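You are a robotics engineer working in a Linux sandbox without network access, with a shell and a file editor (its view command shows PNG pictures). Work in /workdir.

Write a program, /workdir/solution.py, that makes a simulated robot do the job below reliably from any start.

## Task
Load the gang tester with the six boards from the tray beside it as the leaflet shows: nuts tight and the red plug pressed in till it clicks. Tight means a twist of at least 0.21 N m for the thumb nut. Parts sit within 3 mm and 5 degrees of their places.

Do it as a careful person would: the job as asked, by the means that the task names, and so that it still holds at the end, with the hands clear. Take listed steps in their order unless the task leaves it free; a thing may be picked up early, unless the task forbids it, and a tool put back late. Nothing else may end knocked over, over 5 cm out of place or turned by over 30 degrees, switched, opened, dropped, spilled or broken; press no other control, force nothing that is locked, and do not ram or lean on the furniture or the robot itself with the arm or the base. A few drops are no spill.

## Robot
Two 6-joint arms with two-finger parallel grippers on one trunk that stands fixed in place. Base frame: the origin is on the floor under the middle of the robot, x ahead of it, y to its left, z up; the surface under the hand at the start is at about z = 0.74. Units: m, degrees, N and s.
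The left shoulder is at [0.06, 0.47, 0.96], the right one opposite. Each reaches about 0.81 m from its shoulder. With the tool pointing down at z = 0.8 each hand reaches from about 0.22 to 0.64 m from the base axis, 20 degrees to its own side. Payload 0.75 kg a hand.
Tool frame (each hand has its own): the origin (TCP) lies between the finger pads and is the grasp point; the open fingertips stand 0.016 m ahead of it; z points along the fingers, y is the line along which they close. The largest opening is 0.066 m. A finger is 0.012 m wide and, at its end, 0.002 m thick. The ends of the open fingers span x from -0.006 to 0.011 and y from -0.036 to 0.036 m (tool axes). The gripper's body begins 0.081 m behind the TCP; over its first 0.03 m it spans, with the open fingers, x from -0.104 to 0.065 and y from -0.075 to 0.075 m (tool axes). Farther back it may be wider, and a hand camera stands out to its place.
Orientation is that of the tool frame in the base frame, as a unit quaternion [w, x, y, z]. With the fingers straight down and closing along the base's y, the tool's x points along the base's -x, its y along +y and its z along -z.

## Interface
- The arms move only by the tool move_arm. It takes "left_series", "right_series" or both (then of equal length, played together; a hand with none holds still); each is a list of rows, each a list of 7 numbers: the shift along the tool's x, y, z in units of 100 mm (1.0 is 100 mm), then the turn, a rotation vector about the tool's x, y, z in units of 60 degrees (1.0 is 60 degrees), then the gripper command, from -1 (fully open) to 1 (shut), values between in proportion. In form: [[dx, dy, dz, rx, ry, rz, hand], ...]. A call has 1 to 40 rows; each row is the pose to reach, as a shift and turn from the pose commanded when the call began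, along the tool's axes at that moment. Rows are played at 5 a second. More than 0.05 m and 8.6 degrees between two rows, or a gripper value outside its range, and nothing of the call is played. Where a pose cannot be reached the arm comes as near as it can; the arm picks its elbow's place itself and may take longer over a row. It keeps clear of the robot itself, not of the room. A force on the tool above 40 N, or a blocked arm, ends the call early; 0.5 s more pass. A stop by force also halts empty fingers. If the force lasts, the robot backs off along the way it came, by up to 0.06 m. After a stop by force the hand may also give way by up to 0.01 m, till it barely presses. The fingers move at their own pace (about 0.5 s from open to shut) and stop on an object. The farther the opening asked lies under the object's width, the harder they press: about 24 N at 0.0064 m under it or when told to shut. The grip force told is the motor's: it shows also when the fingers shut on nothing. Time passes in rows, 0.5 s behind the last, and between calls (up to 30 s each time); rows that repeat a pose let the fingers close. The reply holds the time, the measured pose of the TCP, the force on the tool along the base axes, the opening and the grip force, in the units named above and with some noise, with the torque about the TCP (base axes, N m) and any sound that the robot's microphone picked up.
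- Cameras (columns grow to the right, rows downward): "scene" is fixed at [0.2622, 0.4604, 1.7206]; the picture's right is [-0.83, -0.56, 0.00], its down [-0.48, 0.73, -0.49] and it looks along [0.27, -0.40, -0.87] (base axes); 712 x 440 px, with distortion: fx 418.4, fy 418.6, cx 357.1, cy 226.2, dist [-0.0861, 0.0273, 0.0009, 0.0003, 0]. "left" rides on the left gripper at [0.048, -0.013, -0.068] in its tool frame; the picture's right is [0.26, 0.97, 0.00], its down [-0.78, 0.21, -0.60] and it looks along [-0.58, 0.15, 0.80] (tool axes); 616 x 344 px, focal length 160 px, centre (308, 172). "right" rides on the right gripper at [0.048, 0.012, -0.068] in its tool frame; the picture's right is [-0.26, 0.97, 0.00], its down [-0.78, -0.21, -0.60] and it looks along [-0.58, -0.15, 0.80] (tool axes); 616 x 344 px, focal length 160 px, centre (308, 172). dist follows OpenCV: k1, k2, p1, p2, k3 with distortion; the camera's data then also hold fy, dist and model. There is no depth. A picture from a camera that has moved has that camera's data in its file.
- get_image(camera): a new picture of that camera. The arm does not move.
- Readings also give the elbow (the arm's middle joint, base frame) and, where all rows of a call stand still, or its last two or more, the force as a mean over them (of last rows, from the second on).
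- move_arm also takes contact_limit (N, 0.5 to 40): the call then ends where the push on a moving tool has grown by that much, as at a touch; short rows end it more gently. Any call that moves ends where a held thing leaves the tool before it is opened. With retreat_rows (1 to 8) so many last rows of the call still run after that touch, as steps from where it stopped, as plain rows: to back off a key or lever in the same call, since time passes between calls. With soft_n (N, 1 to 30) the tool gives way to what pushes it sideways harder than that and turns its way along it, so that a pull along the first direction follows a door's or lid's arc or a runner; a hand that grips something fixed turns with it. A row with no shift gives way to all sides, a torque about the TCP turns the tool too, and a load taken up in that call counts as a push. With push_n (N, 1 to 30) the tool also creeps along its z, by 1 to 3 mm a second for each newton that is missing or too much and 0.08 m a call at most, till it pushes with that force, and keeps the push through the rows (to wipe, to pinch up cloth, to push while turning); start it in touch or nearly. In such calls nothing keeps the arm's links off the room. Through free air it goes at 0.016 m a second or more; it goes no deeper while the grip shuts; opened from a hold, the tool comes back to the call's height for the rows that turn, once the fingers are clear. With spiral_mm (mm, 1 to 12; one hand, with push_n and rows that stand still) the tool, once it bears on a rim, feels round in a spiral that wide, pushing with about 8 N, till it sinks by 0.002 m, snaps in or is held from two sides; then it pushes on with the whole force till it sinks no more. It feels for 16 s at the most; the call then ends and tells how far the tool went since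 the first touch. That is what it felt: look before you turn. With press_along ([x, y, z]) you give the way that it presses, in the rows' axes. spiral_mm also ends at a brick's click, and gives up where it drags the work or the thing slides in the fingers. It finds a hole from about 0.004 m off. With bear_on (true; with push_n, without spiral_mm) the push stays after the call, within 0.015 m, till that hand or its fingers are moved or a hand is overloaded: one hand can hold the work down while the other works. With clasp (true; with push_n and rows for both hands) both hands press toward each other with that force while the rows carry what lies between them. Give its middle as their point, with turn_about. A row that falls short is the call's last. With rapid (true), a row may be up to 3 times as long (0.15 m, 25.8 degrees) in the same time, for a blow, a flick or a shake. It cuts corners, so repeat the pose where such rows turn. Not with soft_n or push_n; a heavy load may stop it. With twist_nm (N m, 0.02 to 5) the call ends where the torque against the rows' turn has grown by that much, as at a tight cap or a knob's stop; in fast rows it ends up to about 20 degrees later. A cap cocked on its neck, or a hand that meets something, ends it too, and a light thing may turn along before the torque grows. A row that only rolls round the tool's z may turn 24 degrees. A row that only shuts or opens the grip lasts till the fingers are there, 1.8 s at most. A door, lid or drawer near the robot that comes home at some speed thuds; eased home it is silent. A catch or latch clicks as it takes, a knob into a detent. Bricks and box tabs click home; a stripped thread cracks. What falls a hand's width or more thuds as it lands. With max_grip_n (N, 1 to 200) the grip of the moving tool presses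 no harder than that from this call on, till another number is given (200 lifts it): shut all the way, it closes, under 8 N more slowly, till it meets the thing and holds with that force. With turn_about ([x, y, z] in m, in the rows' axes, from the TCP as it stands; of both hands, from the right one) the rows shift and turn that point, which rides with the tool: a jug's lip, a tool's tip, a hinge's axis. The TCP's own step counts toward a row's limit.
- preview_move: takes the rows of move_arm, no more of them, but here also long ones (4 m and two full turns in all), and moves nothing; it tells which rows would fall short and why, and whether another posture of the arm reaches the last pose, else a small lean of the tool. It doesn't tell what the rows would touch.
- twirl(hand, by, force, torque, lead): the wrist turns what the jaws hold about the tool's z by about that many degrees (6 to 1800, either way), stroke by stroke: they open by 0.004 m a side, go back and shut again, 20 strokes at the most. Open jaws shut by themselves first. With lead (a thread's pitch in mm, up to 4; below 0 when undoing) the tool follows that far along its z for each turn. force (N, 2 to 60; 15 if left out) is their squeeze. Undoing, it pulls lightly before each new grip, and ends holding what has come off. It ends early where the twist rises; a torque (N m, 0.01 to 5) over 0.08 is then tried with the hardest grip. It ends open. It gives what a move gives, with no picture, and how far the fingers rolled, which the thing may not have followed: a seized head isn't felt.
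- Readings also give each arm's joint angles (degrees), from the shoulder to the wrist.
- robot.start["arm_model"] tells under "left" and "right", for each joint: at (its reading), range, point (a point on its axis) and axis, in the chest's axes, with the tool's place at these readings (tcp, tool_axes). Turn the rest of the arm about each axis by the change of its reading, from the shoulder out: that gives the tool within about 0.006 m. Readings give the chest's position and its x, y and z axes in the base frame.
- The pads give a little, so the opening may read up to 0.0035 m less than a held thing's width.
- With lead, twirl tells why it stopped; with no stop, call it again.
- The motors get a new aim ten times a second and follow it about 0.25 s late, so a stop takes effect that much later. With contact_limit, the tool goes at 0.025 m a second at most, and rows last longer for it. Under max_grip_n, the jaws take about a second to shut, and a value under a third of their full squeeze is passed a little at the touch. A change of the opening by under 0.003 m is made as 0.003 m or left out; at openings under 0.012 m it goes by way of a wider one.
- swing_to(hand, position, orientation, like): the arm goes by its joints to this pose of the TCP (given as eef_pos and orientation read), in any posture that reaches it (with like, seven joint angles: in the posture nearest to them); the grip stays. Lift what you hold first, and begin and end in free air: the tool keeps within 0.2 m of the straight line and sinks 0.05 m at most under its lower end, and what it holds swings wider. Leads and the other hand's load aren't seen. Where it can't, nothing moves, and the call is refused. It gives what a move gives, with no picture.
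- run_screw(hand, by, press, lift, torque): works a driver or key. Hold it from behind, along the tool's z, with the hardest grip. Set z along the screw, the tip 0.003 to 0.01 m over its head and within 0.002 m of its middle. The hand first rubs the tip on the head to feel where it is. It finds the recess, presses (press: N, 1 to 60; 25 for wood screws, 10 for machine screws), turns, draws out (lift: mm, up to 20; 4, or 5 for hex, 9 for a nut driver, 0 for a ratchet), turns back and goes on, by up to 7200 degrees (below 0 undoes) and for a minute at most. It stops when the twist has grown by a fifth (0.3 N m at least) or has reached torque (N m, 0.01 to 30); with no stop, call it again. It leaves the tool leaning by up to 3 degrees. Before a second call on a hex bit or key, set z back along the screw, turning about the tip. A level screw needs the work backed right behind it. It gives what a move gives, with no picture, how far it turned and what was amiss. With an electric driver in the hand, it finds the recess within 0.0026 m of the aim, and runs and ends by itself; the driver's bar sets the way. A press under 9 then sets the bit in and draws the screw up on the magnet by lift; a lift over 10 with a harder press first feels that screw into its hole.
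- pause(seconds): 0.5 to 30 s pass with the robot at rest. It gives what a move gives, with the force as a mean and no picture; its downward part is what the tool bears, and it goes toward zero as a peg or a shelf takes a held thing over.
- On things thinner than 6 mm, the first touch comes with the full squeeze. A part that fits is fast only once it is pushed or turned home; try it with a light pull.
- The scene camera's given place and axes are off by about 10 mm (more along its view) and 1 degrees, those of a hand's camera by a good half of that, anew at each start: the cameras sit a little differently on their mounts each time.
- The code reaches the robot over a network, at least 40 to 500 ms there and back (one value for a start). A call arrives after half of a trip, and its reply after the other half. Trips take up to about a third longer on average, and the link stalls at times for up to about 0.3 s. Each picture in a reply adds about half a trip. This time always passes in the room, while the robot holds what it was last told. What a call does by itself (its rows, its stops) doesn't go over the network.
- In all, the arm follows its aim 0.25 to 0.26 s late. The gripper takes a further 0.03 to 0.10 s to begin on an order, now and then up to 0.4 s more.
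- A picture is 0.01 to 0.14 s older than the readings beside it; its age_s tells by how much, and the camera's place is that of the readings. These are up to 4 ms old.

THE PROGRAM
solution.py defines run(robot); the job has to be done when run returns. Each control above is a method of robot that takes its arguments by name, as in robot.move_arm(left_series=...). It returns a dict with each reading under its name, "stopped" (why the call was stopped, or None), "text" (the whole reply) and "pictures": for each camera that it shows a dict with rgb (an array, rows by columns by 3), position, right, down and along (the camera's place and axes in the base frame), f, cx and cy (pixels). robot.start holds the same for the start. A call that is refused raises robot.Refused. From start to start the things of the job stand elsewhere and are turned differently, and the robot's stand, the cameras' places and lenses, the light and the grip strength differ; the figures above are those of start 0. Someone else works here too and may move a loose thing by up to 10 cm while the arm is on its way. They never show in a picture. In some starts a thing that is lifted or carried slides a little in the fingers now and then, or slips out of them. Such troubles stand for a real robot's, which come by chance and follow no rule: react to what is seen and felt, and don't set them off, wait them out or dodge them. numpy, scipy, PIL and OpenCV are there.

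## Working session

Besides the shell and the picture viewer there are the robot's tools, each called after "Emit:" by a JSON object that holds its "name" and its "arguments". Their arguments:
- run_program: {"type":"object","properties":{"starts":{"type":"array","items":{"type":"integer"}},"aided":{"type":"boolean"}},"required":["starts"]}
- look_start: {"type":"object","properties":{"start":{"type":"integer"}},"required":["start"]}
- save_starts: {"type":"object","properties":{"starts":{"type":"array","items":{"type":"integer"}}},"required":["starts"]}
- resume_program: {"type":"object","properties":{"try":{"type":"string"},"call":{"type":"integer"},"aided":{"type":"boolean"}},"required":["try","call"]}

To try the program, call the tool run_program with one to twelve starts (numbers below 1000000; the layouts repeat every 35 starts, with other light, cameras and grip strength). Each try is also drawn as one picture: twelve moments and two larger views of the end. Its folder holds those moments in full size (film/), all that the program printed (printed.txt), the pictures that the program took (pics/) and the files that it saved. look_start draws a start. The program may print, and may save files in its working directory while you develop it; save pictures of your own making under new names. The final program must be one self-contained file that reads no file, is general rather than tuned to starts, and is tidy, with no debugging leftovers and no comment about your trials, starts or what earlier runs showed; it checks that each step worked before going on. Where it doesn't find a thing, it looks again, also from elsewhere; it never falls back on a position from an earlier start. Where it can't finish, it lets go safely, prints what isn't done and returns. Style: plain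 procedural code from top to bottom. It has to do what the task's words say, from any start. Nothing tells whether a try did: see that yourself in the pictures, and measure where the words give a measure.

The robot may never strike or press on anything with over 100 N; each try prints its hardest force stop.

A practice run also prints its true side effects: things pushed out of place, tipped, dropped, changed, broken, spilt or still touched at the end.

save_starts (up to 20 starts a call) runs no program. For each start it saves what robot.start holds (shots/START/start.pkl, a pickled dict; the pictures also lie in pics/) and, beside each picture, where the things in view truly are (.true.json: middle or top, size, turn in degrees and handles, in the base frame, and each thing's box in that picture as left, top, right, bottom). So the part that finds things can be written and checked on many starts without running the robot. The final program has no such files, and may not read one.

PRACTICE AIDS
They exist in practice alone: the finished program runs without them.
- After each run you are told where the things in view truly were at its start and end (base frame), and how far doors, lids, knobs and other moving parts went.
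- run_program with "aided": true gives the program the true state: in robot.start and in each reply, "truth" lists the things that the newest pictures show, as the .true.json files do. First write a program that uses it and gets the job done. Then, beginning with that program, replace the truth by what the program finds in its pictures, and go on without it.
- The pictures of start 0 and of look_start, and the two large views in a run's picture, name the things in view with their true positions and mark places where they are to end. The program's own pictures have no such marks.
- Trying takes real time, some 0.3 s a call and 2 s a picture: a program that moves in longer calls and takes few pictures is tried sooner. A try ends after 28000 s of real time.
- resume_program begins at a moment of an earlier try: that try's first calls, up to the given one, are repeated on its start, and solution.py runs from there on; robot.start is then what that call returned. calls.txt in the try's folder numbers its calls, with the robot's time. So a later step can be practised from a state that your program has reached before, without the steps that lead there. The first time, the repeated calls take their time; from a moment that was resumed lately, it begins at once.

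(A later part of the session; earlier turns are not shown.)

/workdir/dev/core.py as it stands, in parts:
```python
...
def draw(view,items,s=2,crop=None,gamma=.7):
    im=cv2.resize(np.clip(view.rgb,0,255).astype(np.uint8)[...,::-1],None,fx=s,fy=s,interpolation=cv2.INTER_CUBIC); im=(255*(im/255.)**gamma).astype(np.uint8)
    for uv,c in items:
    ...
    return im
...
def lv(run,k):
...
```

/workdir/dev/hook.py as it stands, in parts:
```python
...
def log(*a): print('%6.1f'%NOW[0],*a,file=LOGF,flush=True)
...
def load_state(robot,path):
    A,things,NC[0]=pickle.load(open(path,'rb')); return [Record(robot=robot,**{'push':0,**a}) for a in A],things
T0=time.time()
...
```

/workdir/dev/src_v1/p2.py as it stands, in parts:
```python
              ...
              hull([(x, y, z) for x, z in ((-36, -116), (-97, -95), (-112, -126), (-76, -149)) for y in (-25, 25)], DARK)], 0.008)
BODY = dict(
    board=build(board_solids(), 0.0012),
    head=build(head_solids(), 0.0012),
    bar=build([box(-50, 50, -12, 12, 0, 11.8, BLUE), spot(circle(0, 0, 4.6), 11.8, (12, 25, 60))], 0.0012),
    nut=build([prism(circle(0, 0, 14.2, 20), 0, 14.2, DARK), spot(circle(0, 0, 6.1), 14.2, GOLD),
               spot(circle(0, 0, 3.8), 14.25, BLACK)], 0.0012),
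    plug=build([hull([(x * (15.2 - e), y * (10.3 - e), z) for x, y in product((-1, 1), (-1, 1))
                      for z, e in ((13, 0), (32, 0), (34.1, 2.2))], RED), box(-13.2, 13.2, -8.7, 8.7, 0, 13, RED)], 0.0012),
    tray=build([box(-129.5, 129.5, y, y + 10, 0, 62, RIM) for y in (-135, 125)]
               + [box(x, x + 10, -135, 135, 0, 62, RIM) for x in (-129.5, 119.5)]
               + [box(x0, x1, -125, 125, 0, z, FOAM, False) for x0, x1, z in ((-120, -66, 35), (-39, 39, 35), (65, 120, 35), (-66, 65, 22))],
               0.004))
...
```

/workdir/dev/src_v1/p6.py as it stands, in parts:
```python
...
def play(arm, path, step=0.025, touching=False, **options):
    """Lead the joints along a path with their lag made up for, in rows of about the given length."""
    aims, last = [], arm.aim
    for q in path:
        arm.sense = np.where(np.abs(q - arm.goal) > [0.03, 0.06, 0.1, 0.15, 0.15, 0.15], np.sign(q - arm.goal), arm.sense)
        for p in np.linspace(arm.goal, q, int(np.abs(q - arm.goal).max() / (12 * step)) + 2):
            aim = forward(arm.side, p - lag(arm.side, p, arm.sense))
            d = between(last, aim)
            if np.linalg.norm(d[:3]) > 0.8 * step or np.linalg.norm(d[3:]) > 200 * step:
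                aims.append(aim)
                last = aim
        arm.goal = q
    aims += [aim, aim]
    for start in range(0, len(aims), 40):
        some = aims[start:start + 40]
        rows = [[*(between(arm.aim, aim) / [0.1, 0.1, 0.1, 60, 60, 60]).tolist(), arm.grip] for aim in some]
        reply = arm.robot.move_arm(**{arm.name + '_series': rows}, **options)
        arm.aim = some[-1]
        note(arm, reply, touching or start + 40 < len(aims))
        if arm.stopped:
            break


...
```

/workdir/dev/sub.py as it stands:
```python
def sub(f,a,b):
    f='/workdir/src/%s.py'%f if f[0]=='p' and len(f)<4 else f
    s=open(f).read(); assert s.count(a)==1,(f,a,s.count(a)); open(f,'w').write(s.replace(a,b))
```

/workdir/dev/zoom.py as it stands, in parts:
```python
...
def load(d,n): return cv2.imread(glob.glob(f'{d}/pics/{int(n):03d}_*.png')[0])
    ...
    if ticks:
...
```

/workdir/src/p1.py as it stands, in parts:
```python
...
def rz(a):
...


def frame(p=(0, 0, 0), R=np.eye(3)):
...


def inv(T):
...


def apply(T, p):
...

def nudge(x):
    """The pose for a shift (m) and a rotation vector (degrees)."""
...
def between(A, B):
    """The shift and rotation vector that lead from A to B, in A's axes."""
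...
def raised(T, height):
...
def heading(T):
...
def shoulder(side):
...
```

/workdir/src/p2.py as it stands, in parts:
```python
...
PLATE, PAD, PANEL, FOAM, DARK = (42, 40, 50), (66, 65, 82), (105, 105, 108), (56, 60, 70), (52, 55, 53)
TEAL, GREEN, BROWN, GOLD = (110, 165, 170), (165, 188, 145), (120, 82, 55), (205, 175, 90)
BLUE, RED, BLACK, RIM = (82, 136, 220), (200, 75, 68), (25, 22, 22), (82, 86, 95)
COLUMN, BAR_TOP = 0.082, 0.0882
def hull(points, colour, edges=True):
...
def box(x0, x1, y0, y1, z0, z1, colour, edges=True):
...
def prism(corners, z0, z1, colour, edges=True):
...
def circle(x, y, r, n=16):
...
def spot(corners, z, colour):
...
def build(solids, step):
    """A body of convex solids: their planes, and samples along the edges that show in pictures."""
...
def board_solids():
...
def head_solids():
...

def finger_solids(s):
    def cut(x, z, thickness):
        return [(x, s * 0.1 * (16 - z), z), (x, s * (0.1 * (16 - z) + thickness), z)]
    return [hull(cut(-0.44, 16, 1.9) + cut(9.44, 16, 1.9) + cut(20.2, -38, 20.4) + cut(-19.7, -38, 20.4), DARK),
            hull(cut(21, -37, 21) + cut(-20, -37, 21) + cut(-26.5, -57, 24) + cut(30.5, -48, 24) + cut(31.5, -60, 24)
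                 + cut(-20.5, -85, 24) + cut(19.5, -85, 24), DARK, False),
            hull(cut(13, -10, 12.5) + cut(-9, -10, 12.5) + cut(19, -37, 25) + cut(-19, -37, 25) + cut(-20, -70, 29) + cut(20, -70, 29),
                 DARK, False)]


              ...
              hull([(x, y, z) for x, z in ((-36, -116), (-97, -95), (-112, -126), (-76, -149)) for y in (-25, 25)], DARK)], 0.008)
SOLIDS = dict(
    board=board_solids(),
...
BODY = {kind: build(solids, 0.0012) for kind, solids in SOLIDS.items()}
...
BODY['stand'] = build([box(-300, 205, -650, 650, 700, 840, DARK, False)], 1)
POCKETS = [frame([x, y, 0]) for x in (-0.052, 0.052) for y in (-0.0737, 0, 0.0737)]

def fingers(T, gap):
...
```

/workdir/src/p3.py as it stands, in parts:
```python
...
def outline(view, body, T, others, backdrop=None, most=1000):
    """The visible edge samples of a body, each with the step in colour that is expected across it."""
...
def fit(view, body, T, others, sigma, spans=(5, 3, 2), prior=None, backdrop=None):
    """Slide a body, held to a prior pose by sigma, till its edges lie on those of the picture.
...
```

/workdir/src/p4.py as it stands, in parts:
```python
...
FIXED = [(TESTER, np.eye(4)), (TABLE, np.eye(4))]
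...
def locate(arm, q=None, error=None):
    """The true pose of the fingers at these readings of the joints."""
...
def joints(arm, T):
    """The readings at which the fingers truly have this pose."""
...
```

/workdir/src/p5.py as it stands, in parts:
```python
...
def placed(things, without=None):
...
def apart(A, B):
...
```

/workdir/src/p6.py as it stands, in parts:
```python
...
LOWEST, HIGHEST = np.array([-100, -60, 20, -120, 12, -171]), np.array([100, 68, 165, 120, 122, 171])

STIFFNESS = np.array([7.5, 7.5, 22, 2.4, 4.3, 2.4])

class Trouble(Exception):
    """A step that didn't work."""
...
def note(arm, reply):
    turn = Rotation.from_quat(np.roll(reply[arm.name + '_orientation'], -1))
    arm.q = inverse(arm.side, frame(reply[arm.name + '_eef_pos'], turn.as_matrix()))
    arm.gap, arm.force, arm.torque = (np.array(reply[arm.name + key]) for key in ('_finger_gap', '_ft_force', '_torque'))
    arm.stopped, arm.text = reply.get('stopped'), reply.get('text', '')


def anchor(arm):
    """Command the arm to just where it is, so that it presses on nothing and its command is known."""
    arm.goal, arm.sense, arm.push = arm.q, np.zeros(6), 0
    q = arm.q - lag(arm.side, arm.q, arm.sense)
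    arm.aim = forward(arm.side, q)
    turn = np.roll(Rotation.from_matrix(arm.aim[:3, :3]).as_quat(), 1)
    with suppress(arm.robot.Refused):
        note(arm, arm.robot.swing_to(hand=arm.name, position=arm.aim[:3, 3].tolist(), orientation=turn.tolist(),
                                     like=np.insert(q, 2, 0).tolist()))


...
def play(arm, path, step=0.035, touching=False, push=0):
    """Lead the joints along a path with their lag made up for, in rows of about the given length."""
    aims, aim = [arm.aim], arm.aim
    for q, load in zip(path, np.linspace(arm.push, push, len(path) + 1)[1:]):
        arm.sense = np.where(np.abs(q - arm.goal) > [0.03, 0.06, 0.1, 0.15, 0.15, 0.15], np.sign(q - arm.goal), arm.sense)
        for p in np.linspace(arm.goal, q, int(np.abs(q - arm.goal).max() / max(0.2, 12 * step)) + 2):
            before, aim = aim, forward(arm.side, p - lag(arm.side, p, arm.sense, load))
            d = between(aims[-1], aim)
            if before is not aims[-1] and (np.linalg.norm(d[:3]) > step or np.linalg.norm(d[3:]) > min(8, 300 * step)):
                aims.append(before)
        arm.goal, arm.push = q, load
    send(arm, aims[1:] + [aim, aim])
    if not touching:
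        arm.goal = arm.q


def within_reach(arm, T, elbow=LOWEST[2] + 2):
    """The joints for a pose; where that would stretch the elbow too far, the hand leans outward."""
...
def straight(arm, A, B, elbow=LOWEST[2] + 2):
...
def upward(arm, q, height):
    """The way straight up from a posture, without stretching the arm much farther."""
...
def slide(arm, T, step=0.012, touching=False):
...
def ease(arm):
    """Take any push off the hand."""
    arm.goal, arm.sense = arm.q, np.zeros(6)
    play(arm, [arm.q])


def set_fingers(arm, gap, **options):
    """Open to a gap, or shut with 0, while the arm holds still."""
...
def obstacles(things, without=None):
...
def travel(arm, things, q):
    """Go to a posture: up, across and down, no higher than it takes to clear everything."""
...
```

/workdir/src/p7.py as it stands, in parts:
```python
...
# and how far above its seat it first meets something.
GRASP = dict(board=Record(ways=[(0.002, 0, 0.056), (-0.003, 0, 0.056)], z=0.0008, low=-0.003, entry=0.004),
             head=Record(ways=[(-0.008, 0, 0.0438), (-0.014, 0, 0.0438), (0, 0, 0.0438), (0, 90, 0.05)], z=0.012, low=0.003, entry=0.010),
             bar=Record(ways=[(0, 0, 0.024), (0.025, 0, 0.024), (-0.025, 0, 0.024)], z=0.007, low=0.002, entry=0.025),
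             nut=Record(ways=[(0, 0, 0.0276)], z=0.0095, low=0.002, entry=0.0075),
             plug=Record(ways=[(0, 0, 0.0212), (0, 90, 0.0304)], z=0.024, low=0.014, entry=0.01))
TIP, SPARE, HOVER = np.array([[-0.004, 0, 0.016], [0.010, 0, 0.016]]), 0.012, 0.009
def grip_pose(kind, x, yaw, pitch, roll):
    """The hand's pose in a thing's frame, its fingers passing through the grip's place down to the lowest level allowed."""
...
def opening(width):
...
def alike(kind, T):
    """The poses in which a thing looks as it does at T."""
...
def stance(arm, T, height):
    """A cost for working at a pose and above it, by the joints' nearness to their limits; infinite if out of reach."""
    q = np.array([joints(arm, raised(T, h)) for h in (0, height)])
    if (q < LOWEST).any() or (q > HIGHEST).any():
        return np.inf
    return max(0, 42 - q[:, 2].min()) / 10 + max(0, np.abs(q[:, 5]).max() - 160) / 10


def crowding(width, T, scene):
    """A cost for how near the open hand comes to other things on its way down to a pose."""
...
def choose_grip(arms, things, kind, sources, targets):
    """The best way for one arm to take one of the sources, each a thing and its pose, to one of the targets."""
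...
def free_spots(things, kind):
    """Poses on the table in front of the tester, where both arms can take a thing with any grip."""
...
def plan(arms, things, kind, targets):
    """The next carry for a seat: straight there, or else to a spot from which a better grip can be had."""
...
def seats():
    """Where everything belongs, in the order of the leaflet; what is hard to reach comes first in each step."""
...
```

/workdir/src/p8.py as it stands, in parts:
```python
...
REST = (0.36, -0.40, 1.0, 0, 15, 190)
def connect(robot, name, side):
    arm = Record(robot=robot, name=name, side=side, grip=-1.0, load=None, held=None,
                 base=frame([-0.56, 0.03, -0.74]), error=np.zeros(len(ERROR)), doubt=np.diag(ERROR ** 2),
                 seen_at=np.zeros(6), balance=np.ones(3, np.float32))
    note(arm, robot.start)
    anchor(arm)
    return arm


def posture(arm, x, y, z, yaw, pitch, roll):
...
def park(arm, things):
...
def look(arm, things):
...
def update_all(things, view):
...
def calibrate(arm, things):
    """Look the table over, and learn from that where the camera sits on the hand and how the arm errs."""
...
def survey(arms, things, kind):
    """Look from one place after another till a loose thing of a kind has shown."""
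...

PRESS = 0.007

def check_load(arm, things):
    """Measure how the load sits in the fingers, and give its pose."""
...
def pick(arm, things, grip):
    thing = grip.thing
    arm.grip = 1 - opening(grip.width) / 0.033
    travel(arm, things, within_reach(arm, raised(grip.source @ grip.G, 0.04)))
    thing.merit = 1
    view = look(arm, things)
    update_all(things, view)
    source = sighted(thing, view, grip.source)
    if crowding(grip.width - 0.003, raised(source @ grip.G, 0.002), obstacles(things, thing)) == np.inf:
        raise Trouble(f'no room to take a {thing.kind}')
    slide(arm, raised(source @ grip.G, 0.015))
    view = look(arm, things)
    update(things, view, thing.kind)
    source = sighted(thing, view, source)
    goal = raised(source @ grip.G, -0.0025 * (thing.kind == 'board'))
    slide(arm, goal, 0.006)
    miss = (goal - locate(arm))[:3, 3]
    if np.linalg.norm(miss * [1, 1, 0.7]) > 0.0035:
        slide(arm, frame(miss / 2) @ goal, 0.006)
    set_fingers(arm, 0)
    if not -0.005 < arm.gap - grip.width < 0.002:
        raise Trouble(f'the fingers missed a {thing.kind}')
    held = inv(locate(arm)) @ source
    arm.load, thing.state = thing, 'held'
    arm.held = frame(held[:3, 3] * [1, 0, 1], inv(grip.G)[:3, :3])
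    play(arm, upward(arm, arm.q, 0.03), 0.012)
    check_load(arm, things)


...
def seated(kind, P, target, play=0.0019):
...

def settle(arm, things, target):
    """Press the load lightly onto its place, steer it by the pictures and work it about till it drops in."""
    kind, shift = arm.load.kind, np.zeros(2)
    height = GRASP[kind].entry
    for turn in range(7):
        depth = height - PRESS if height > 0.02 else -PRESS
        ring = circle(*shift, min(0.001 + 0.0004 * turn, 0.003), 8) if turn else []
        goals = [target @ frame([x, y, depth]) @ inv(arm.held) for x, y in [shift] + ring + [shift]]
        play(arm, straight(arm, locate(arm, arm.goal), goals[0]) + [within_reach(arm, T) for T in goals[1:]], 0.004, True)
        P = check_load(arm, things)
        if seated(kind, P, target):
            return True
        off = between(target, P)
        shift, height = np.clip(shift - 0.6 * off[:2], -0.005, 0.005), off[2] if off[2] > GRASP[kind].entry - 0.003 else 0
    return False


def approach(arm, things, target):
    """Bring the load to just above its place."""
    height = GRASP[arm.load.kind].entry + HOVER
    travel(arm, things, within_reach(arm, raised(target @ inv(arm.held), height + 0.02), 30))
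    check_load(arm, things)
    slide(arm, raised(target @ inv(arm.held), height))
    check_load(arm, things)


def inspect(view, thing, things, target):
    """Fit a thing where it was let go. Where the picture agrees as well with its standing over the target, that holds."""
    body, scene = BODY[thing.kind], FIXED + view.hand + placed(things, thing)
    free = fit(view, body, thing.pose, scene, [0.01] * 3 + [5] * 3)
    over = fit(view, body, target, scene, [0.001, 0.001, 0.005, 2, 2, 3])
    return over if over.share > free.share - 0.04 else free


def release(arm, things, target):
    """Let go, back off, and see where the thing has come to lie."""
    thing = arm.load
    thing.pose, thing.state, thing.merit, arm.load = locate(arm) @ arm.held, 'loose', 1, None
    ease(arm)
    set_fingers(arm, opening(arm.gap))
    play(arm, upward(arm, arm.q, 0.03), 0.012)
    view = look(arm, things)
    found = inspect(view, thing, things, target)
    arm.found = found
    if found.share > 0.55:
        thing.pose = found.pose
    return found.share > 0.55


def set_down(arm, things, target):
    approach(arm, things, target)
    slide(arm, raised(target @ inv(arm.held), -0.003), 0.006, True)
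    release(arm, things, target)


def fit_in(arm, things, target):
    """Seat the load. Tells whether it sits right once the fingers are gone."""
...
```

View /workdir/v/a.png

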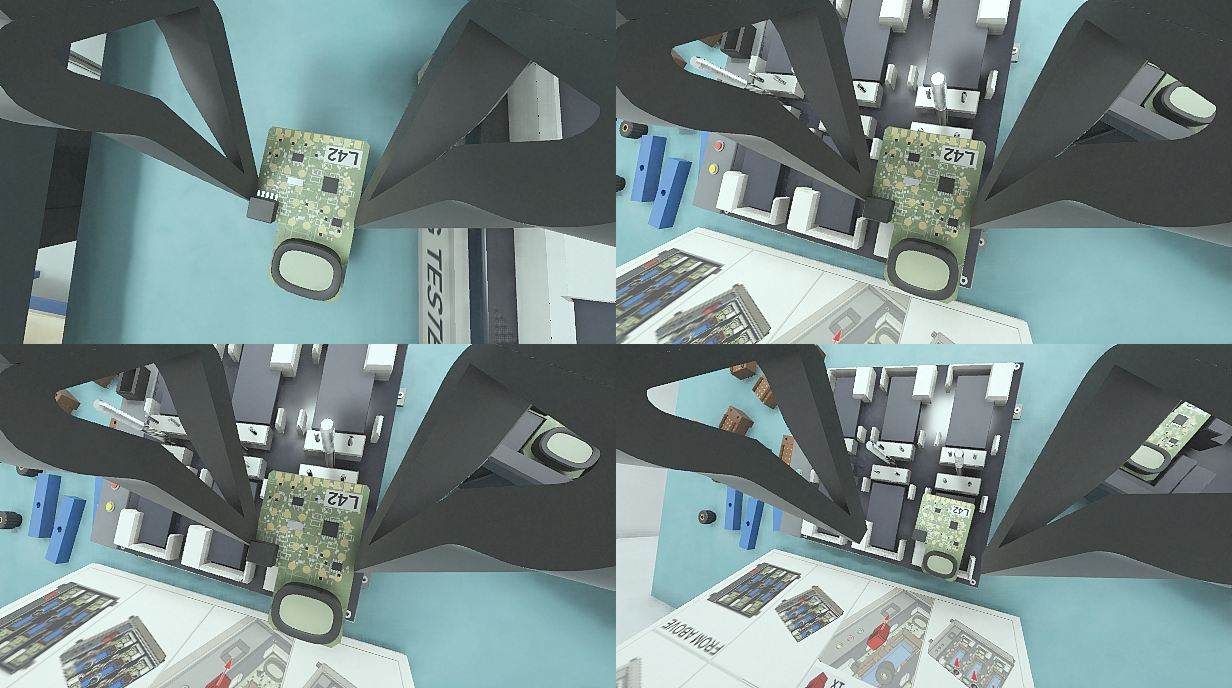

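```bash
cd /workdir; for r in 017_start13 017_start2; do grep -B12 -A14 "missed" runs/$r/log.txt | grep -E "PLAN|look|slide l" | sed -e 's/  */ /g' -e 's/\[ /[/g' -e 's/\. / /g'| cut -c1-120; done; cd dev; cat > t51.py <<'E'
from core import *
ims=[]
for r in ('017_start13','017_start2'):
    L=open(f'/workdir/runs/{r}/log.txt').read().split('\n'); i=[k for k,l in enumerate(L) if 'missed' in l][0]; k=int([l for l in L[:i] if ' look ' in l][-1].split()[2])
    v=lv(r,k); d=v.d; items=[]
    for a,s,T in d.things:
        if a in('tray','board'): items.append((outline(v,BODY[a],T,FIXED+fingers(d.T,d.gap)+[(BODY[b],U) for b,_,U in d.things if U is not T]).uv[::3],(0,0,255)))
    ims.append(draw(v,items,1)[::-1,::-1]); print(r,k,[(a,(T[:3,3]*1e3).round(),round(heading(T))) for a,s,T in d.things if a in('tray','board') and s!='set'],(d.T[:3,3]*1e3).round())
cv2.imwrite('/workdir/v/a.png',np.hstack(ims))
E
python t51.py
```

```text
 331.5 PLAN board l c3.6 p3 flip from [-1 273 35 -1.] to [-210 30 4 90.] call 150 cpu 2.9
 346.6 look 41 call 155 False [0 0 0.]
 350.1 slide l by [0.7 -0 -25.6] err [-0.2 -0.4 1 -0.1 -0 -0.1] F [2 -0.3 2.1]
 350.1 look 42 call 157 False [0 0 0.]
 353.2 slide l by [-0 0.4 -18.8] err [1.5 -0.6 8.2 -0.1 -0.2 0.2] F [-3.7 1.5 12.2]
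 354.8 slide l by [-2.2 0.9 -12.3] err [3.1 -1.4 12 -0.3 -0.6 0.5] F [0.4 0.1 18 ]
 359.2 look 43 call 163 True [0.4 0.2 0.3]
 359.2 PLAN board l c2.9 p-3 from [2 428 36 0.] to [-210 30 4 90.] call 163 cpu 2.3
 373.3 look 44 call 166 False [0 0 0.]
 376.7 slide l by [-1.2 1.9 -26.6] err [0.3 -1.2 1.1 -0.1 -0.2 -0.2] F [3 -0.6 2.8]
 376.7 look 45 call 168 False [0 0 0.]
 379.2 slide l by [-0.4 1.2 -18.7] err [0.4 -1.2 0.6 -0.1 -0 -0.1] F [3.2 -1.5 2.6]
 537.7 PLAN board l c3.7 p6 flip from [-146 234 35 11.] to [-210 30 4 0.] call 266 cpu 5.0
 552.6 look 87 call 271 True [0.8 -0.3 -0 ]
 557.9 slide l by [-1.7 -0.2 -23.8] err [1.1 0.1 0.1 -0.2 -0.2 0.1] F [0.4 -0.8 3 ]
 557.9 look 88 call 273 True [0.2 0 0 ]
 560.6 slide l by [-1.4 -0.1 -17.7] err [2.5 -0.2 7.3 0 -0.6 0.1] F [-7.1 6.4 19.1]
 562.3 slide l by [-3.8 0.4 -11 ] err [4.1 -0.5 10.9 -0.1 -0.7 0.2] F [-5.5 3.2 25.1]
 568.0 look 89 call 279 True [-0.2 0 0.1]
 568.0 PLAN board l c3.7 p6 flip from [-148 245 36 9.] to [-210 30 4 0.] call 279 cpu 6.0
 584.5 look 90 call 282 True [0.1 0.1 0.1]
 589.6 slide l by [-1 0.5 -25.5] err [1.1 -0.3 -0.6 0.1 -0.3 -0 ] F [1.4 -1.9 3.1]
 589.6 look 91 call 284 True [0.2 0 0.1]
 592.4 slide l by [-1.2 0.5 -17.1] err [0.4 0.5 0.9 0.1 -0.4 0 ] F [0.8 -0.4 4.3]
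017_start13 42 [('board', array([  2., 419.,  36.]), -1), ('board', array([ -0., 272.,  35.]), -1), ('tray', array([-51., 347.,  -1.]), -1)] [ -2. 272.  65.]
017_start2 88 [('board', array([-144.,  233.,   36.]), 11), ('tray', array([-107.,  316.,    0.]), 11)] [-145.  233.   65.]
```

View /workdir/v/a.png

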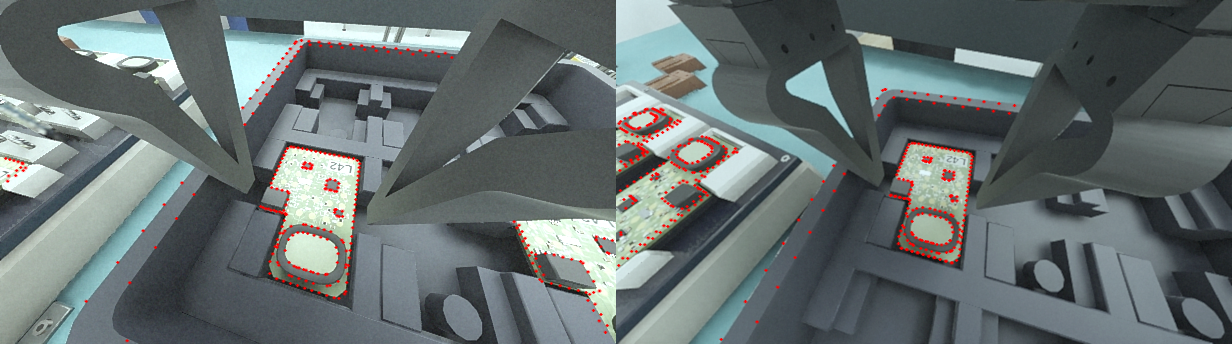

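```bash
cd /workdir; cp -r src dev/src_v2; python - <<'E'
import sys; sys.path.insert(0,'dev')
from sub import sub
# ---- models
s=open('src/p2.py').read()
i,j=s.index("SOLIDS = dict("),s.index("POCKETS =")
s=s[:i]+'''BODY = dict(
    board=build(board_solids(), 0.0012),
    head=build(head_solids(), 0.0012),
    bar=build([box(-50, 50, -12, 12, 0, 11.8, BLUE), spot(circle(0, 0, 4.6), 11.8, (12, 25, 60))], 0.0012),
    nut=build([prism(circle(0, 0, 13.7, 20), 3.9, 15, DARK), prism(circle(0, 0, 11), 0, 3.9, DARK),
               spot(circle(0, 0, 6), 15, GOLD), spot(circle(0, 0, 3.9), 15.05, BLACK)], 0.0012),
    plug=build([hull([(x * (15.2 - e), y * (10.6 - e), z) for x, y in product((-1, 1), (-1, 1))
                      for z, e in ((12.7, 0), (32, 0), (34.1, 1.8))], RED), box(-13.8, 13.8, -9, 9, 0, 12.7, RED)], 0.0012),
    tray=build(tray_solids(), 0.004),
    stand=build([box(-300, 205, -650, 650, 700, 840, DARK, False)], 1))
'''+s[j:]
open('src/p2.py','w').write(s)
sub('p2','''def finger_solids(s):''','''def tray_solids():
    solids = [box(-129.5, 129.5, y, y + 10, 0, 62, RIM) for y in (-135, 125)] + [box(-66, 65, -125, 125, 0, 22, FOAM, False)]
    solids += [box(x, x + 10, -135, 135, 0, 62, RIM) for x in (-129.5, 119.5)]
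    for x0, x1 in ((-120, -66), (-39, 39), (65, 120)):
        solids.append(box(x0, x1, -125, 125, 0, 35, FOAM, False))
        solids += [box(x0, x1, y0, y1, 30, 39, FOAM, False) for y0, y1 in ((-125, -105), (-43, -31), (31, 43), (105, 125))]
    return solids


def finger_solids(s):''')
# ---- motion
sub('p6','STIFFNESS = np.array([7.5, 7.5, 22, 2.4, 4.3, 2.4])','STIFFNESS = np.array([4.6, 4.6, 13.6, 1.5, 2.7, 1.5])')
sub('p6','np.linspace(arm.push, push, len(path) + 1)[1:]','np.broadcast_to(push, len(path))')
sub('p6','arm.goal, arm.push = q, load','arm.goal = q')
sub('p6','arm.goal, arm.sense, arm.push = arm.q, np.zeros(6), 0','arm.goal, arm.sense = arm.q, np.zeros(6)')
sub('p6',"""    arm.stopped, arm.text = reply.get('stopped'), reply.get('text', '')""","""    arm.stopped, arm.heard = reply.get('stopped'), arm.heard + str(reply.get('heard') or '')""")
sub('p6','''made up for, in rows of about the given length."""''','''made up for, in rows of about the given length.

    Where the hand is touching, its command stays as it is, and it may push down with so many newtons.
    """''')
sub('p8',"grip=-1.0, load=None, held=None,","grip=-1.0, load=None, held=None, heard='',")
sub('dev/hook.py',"{'push':0,**a}","{'heard':'',**a}")
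# ---- planner
sub('p7','ways=[(0.002, 0, 0.056), (-0.003, 0, 0.056)]','ways=[(0, 0, 0.056), (-0.004, 0, 0.056), (-0.02, 0, 0.056)]')
sub('p7','''    if (q < LOWEST).any() or (q > HIGHEST).any():
        return np.inf
    return max(0, 42 - q[:, 2].min()) / 10''','''    if (q < LOWEST).any() or (q > HIGHEST).any() or q[:, 2].min() < 33:
        return np.inf
    return max(0, 44 - q[:, 2].min()) ** 2 / 30''')
# ---- seating
s=open('src/p8.py').read()
i,j=s.index("def settle("),s.index("def approach(")
s=s[:i]+'''def settle(arm, things, target):
    """Press the load lightly onto its place, steer it by the pictures and work it about till it drops in."""
    kind, shift = arm.load.kind, np.zeros(2)
    entry = height = GRASP[kind].entry
    for turn in range(7):
        depth = max(0, height - 0.002)
        ring = circle(*shift, min(0.001 + 0.0004 * turn, 0.003), 8) if turn else []
        goals = [target @ frame([x, y, depth]) @ inv(arm.held) for x, y in [shift] + ring + [shift]]
        down = straight(arm, locate(arm, arm.goal), goals[0])
        play(arm, down + [within_reach(arm, T) for T in goals[1:]], 0.004, True, [0] * len(down) + [PRESS] * len(goals[1:]))
        P = check_load(arm, things)
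        if seated(kind, P, target):
            return True
        off = between(target, P)
        if off[2] > entry + 0.008:
            raise Trouble(f'something is in the way of a {kind}')
        shift, height = np.clip(shift - 0.6 * off[:2], -0.005, 0.005), off[2] if off[2] > entry - 0.003 else 0
    return False


def press_home(arm):
    """Push the load straight down, harder and harder, till it clicks."""
    q = joints(arm, raised(locate(arm), -0.002))
    for push in range(9, 36, 3):
        if arm.force[2] < 32 and not clicked(arm):
            play(arm, [q], 0.004, True, push)
    return clicked(arm)


def clicked(arm):
    return 'snap' in arm.heard or 'click' in arm.heard


'''+s[j:]
open('src/p8.py','w').write(s)
sub('p8','PRESS = 0.007','PRESS, CATCH = 6, 0.005')
sub('p7','low=0.014, entry=0.01)','low=0.014, entry=0.005)')
sub('p8','''    thing = arm.load
    for _ in range(3):
        approach(arm, things, target)
        if settle(arm, things, target):
            break
''','''    thing, plug, arm.heard = arm.load, arm.load.kind == 'plug', ''
    rest = raised(target, CATCH * plug)
    for _ in range(3):
        approach(arm, things, rest)
        if settle(arm, things, rest) and (not plug or press_home(arm)):
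            break
    else:
        raise Trouble(f'a {thing.kind} does not go in')
''')
sub('p8','''        slide(arm, frame(miss / 2) @ goal, 0.006)
''','''        slide(arm, frame(miss / 2) @ goal, 0.006)
    if (locate(arm) - goal)[2, 3] > 0.0055:
        raise Trouble(f'the fingers do not get down beside a {thing.kind}')
''')
sub('p8','slide(arm, raised(target @ inv(arm.held), -0.003), 0.006, True)','slide(arm, raised(target @ inv(arm.held), -0.003), 0.006, True)')
E
cat > src/p8n.py <<'E'


# ---------------------------------------------------------------- turning a nut

TURNING, LEAD, TIGHT = raised(grip_pose('nut', 0, 0, 42, 0), 0.0015), 0.00125, 0.21


def stroke(arm, centre):
    """The headings, clockwise, over which the hand can turn a nut."""
    outward = centre - apply(arm.base, shoulder(arm.side))
    headings = np.degrees(np.arctan2(outward[1], outward[0])) + np.arange(60, -61, -2)
    return [a for a in headings if joints(arm, frame(centre, rz(a)) @ TURNING)[2] > 41]


def swing(arm, centre, first, last, push=0):
    """Turn the hand about the upright through a point, from one heading to another."""
    headings = np.linspace(first, last, int(abs(last - first) / 7.5) + 2)
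    play(arm, [joints(arm, frame(centre, rz(a)) @ TURNING) for a in headings], touching=True, push=push)


def gauge(arm, things, nut):
    """Measure how high a nut stands on its stud."""
    view = look(arm, things)
    scene = FIXED + view.hand + placed(things, nut)
    found = max((fit(view, BODY['nut'], raised(nut.pose, h), scene, [0.0003, 0.0003, 0.004, 0.1, 0.1, 0.1]) for h in (-0.003, 0, 0.003)),
                key=lambda f: f.share)
    if found.share < 0.55:
        raise Trouble('a nut does not show on its stud')
    nut.pose = frame([*nut.pose[:2, 3], found.pose[2, 3]])


def tighten(arm, things, nut):
    """Run a nut down stroke by stroke, and turn it on till the fingers slip. Tells whether it is tight on the bar.

    The twist is read halfway through a stroke, less what the joints' friction shows there with open fingers.
    """
    width, headings = GRASP['nut'].ways[0][2], stroke(arm, nut.pose[:3, 3])
    first, middle, last = headings[0], np.mean(headings), headings[-1]
    start, arm.grip = frame(nut.pose[:3, 3], rz(first)) @ TURNING, 1 - opening(width) / 0.033
    travel(arm, things, within_reach(arm, raised(start, 0.025)))
    look(arm, things)
    slide(arm, start)
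    gauge(arm, things, nut)
    swing(arm, nut.pose[:3, 3], first, middle)
    friction, twists = arm.torque[2], [0, 0]
    swing(arm, nut.pose[:3, 3], middle, first)
    for count in range(1, 41):
        centre = nut.pose[:3, 3]
        set_fingers(arm, 0)
        if abs(arm.gap - width) > 0.003:
            raise Trouble('the fingers missed a nut')
        push = 3 if centre[2] > BAR_TOP + 0.006 else 0
        swing(arm, centre, first, middle, push)
        twists.append(arm.torque[2] - friction)
        end = middle if twists[-1] > TIGHT else last
        if end != middle:
            swing(arm, centre, middle, last, push)
        set_fingers(arm, opening(width))
        nut.pose = frame([*centre[:2], max(BAR_TOP, centre[2] - LEAD * (first - end) / 360)])
        swing(arm, nut.pose[:3, 3], end, first)
        if count % 6 == 0 or end == middle:
            gauge(arm, things, nut)
        if sum(twist > 1.25 * TIGHT for twist in twists[-4:]) >= 3:
            break
    play(arm, upward(arm, arm.q, 0.03), 0.012)
    return nut.pose[2, 3] < BAR_TOP + 0.001 and sorted(twists)[-2] > TIGHT
E
cat > src/p9.py <<'E'


# ---------------------------------------------------------------- the job

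def clear_off(arm, things):
    """Open the empty hand, lift it clear, and see what lies under it."""
    set_fingers(arm, opening(arm.gap) if arm.gap > 0.012 else 0.066)
    play(arm, upward(arm, arm.q, max(0.01, 0.15 - locate(arm)[2, 3])))
    things[:] = [t for t in things if t.merit > 0]
    update_all(things, look(arm, things))


def put_aside(arm, things):
    """Lay the load on a free spot of the table."""
    kind, G = arm.load.kind, inv(arm.held)
    play(arm, upward(arm, arm.q, 0.02), 0.012)
    spots = sorted(free_spots(things, kind), key=lambda T: stance(arm, T @ G, 0.03) + crowding(arm.gap, T @ G, obstacles(things)))
    if not spots:
        raise Trouble(f'no free spot for a {kind}')
    set_down(arm, things, spots[0])


def recover(arm, things):
    """Get the hand empty and clear after a step that didn't work."""
    for _ in range(3):
        try:
            if arm.load and arm.gap > 0.012:
                return put_aside(arm, things)
            if arm.load:
                arm.load.merit, arm.load = 0, None
            return clear_off(arm, things)
        except Trouble as trouble:
            print(trouble)


def install(arms, things, kind, seat):
    """Fill one seat. Gives the thing that sits there, or None."""
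    targets = alike(kind, seat)
    for _ in range(8):
        grip = plan(arms, things, kind, targets)
        if grip.cost == np.inf:
            survey(arms, things, kind)
            continue
        arm = grip.arm
        try:
            park(arms[arm is arms[0]], things)
            pick(arm, things, grip)
            if apart(grip.target, seat) > 0.01:
                set_down(arm, things, grip.target)
            elif fit_in(arm, things, grip.target):
                grip.thing.state, grip.thing.pose = 'set', grip.target
                return grip.thing
        except Trouble as trouble:
            print(trouble)
            recover(arm, things)
    return None


def fasten(arms, things, nut):
    """Tighten a nut with the arm that has the longer stroke there. Tells whether that worked."""
    other, arm = sorted(arms, key=lambda a: len(stroke(a, nut.pose[:3, 3])))
    for _ in range(3):
        try:
            park(other, things)
            if tighten(arm, things, nut):
                return True
        except Trouble as trouble:
            print(trouble)
            recover(arm, things)
    return False


def prepare(robot):
    left, right = arms = [connect(robot, 'left', -1), connect(robot, 'right', 1)]
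    things = []
    play(left, [posture(left, *REST)])
    for arm in (right, left):
        calibrate(arm, things)
    things.append(Record(kind='stand', state='fixed', merit=1, view=None, pose=nudge(right.error[18:24]) @ right.base))
    return arms, things
E
cat > dev/t28b.py <<'E'
from core import *
def desc(o):
    if o.cost==np.inf: return None
    z=o.G[:3,2]; return '%s c%.1f p%.0f %s x%.0f q%s'%(o.arm.name[0],o.cost,np.degrees(np.arctan2(z[0],-z[2])),'flip' if o.G[1,1]<0 else '',o.G[0,3]*1e3,joints(o.arm,o.target@o.G).round())
A,things,_=pickle.load(open('/workdir/runs/017_start13/state_0.pkl','rb')); arms=[Record(**a) for a in A]
for kind,seat in seats():
    t0=time.time(); o=choose_grip(arms,things,kind,[(None,T) for T in free_spots(things,kind)],alike(kind,seat)); t1=time.time(); g=plan(arms,things,kind,alike(kind,seat))
    print(kind,(seat[:2,3]*1e3).round(),desc(o),'%.1fs'%(t1-t0),'| plan',desc(g)[:22],'relay' if apart(g.target,seat)>.01 else '','%.1fs'%(time.time()-t1))
    g.thing.state,g.thing.pose='set',o.target
E
cd dev; python t28b.py
```

```text
board [66. 82.] l c4.4 p42 flip x-18 q[  45.   65.   39.  -37.   50. -115.] 0.5s | plan l c2.6 p6 flip x-4 q[  relay 1.8s
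board [-66.   0.] r c3.0 p-15  x7 q[  50.   58.   45.  -14.   68. -126.] 2.4s | plan l c2.7 p-6  x4 q[  59. relay 4.6s
board [-66.  82.] l c2.6 p-9  x1 q[  46.   58.   44.   -6.   72. -131.] 2.7s | plan l c2.7 p-9  x1 q[  46.  0.6s
board [66.  0.] r c9.0 p42 flip x-34 q[  48.   68.   34.  -40.   54. -115.] 0.3s | plan l c3.5 p-3  x4 q[ 57.  relay 1.7s
board [ 66. -82.] r c3.2 p30 flip x-14 q[  39.   59.   47.  -25.   52. -130.] 1.1s | plan l c3.6 p-3  x4 q[ 57.  relay 2.9s
board [-66. -82.] r c2.6 p-6  x0 q[  42.   49.   61.   -6.   65. -137.] 5.1s | plan l c3.7 p-3  x4 q[57. 5 relay 6.4s
head [33.  0.] r c3.5 p45 flip x-17 q[  50.   62.   46.  -47.   49. -106.] 0.8s | plan r c4.5 p39 flip x-23 q  0.4s
head [-33.   0.] r c3.1 p-30  x-1 q[  51.   57.   48.  -29.   57. -118.] 1.5s | plan r c2.7 p-27  x-1 q[  5  0.4s
head [33. 82.] l c3.4 p36 flip x-16 q[  46.   59.   47.  -31.   52. -117.] 1.3s | plan r c3.8 p9  x-6 q[63. 6 relay 3.3s
head [-33.  82.] l c2.9 p-21  x-2 q[  46.   57.   46.  -16.   63. -126.] 2.1s | plan r c2.8 p-3  x-5 q[59.  relay 3.2s
head [ 33. -82.] r c2.8 p18 flip x-20 q[  39.   57.   46.  -14.   64. -137.] 1.3s | plan r c3.2 p18 flip x-20 q  0.6s
head [-33. -82.] r c2.5 p-6  x-4 q[  39.   56.   46.   -6.   74. -140.] 2.5s | plan r c2.9 p-6  x-4 q[  39  0.5s
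bar [0. 0.] r c3.6 p36 flip x-11 q[  50.   58.   47.  -35.   56. -115.] 1.2s | plan r c3.6 p36 flip x-11 q  0.5s
bar [ 0. 82.] l c3.4 p-30  x10 q[  47.   55.   49.  -25.   57. -121.] 1.5s | plan r c3.2 p-15  x6 q[ 56. relay 4.1s
bar [  0. -82.] r c2.9 p-15  x6 q[  40.   53.   49.  -12.   67. -137.] 3.3s | plan r c2.9 p-15  x6 q[  40  0.8s
nut [0. 0.] r c2.4 p-27  x8 q[ 39.  54.  46.  10.  55. 154.] 2.2s | plan r c2.5 p27 flip x-8 q[  1.9s
nut [ 0. 82.] l c2.3 p-24  x7 q[ 37.  53.  48.  12.  58. 154.] 2.5s | plan r c3.5 p-45  x11 q[ 43  1.2s
nut [  0. -82.] r c2.0 p-12  x5 q[ 34.  53.  45.   4.  72. 153.] 2.1s | plan r c2.4 p15 flip x-6 q[  0.9s
plug [ -60. -149.] r c1.1 p0  x3 q[34. 44. 68. -2. 67. 34.] 0.3s | plan r c1.1 p0  x3 q[34. 44  0.3s
```

```bash
cd /workdir; ls; wc -l src/*; cat mk.sh
```

```text
__pycache__
dev
mk.sh
pics
runs
shots
solution.py
src
start0
v
  110 src/p1.py
  169 src/p2.py
  133 src/p3.py
   73 src/p4.py
  111 src/p5.py
  135 src/p6.py
  102 src/p7.py
  228 src/p8.py
   66 src/p8n.py
   80 src/p9.py
 1207 total
#!/bin/sh
# mk.sh [extra files]: build solution.py from src (+ dev extras)
cat /workdir/src/p*.py "$@" > /workdir/solution.py; python -m py_compile /workdir/solution.py
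```

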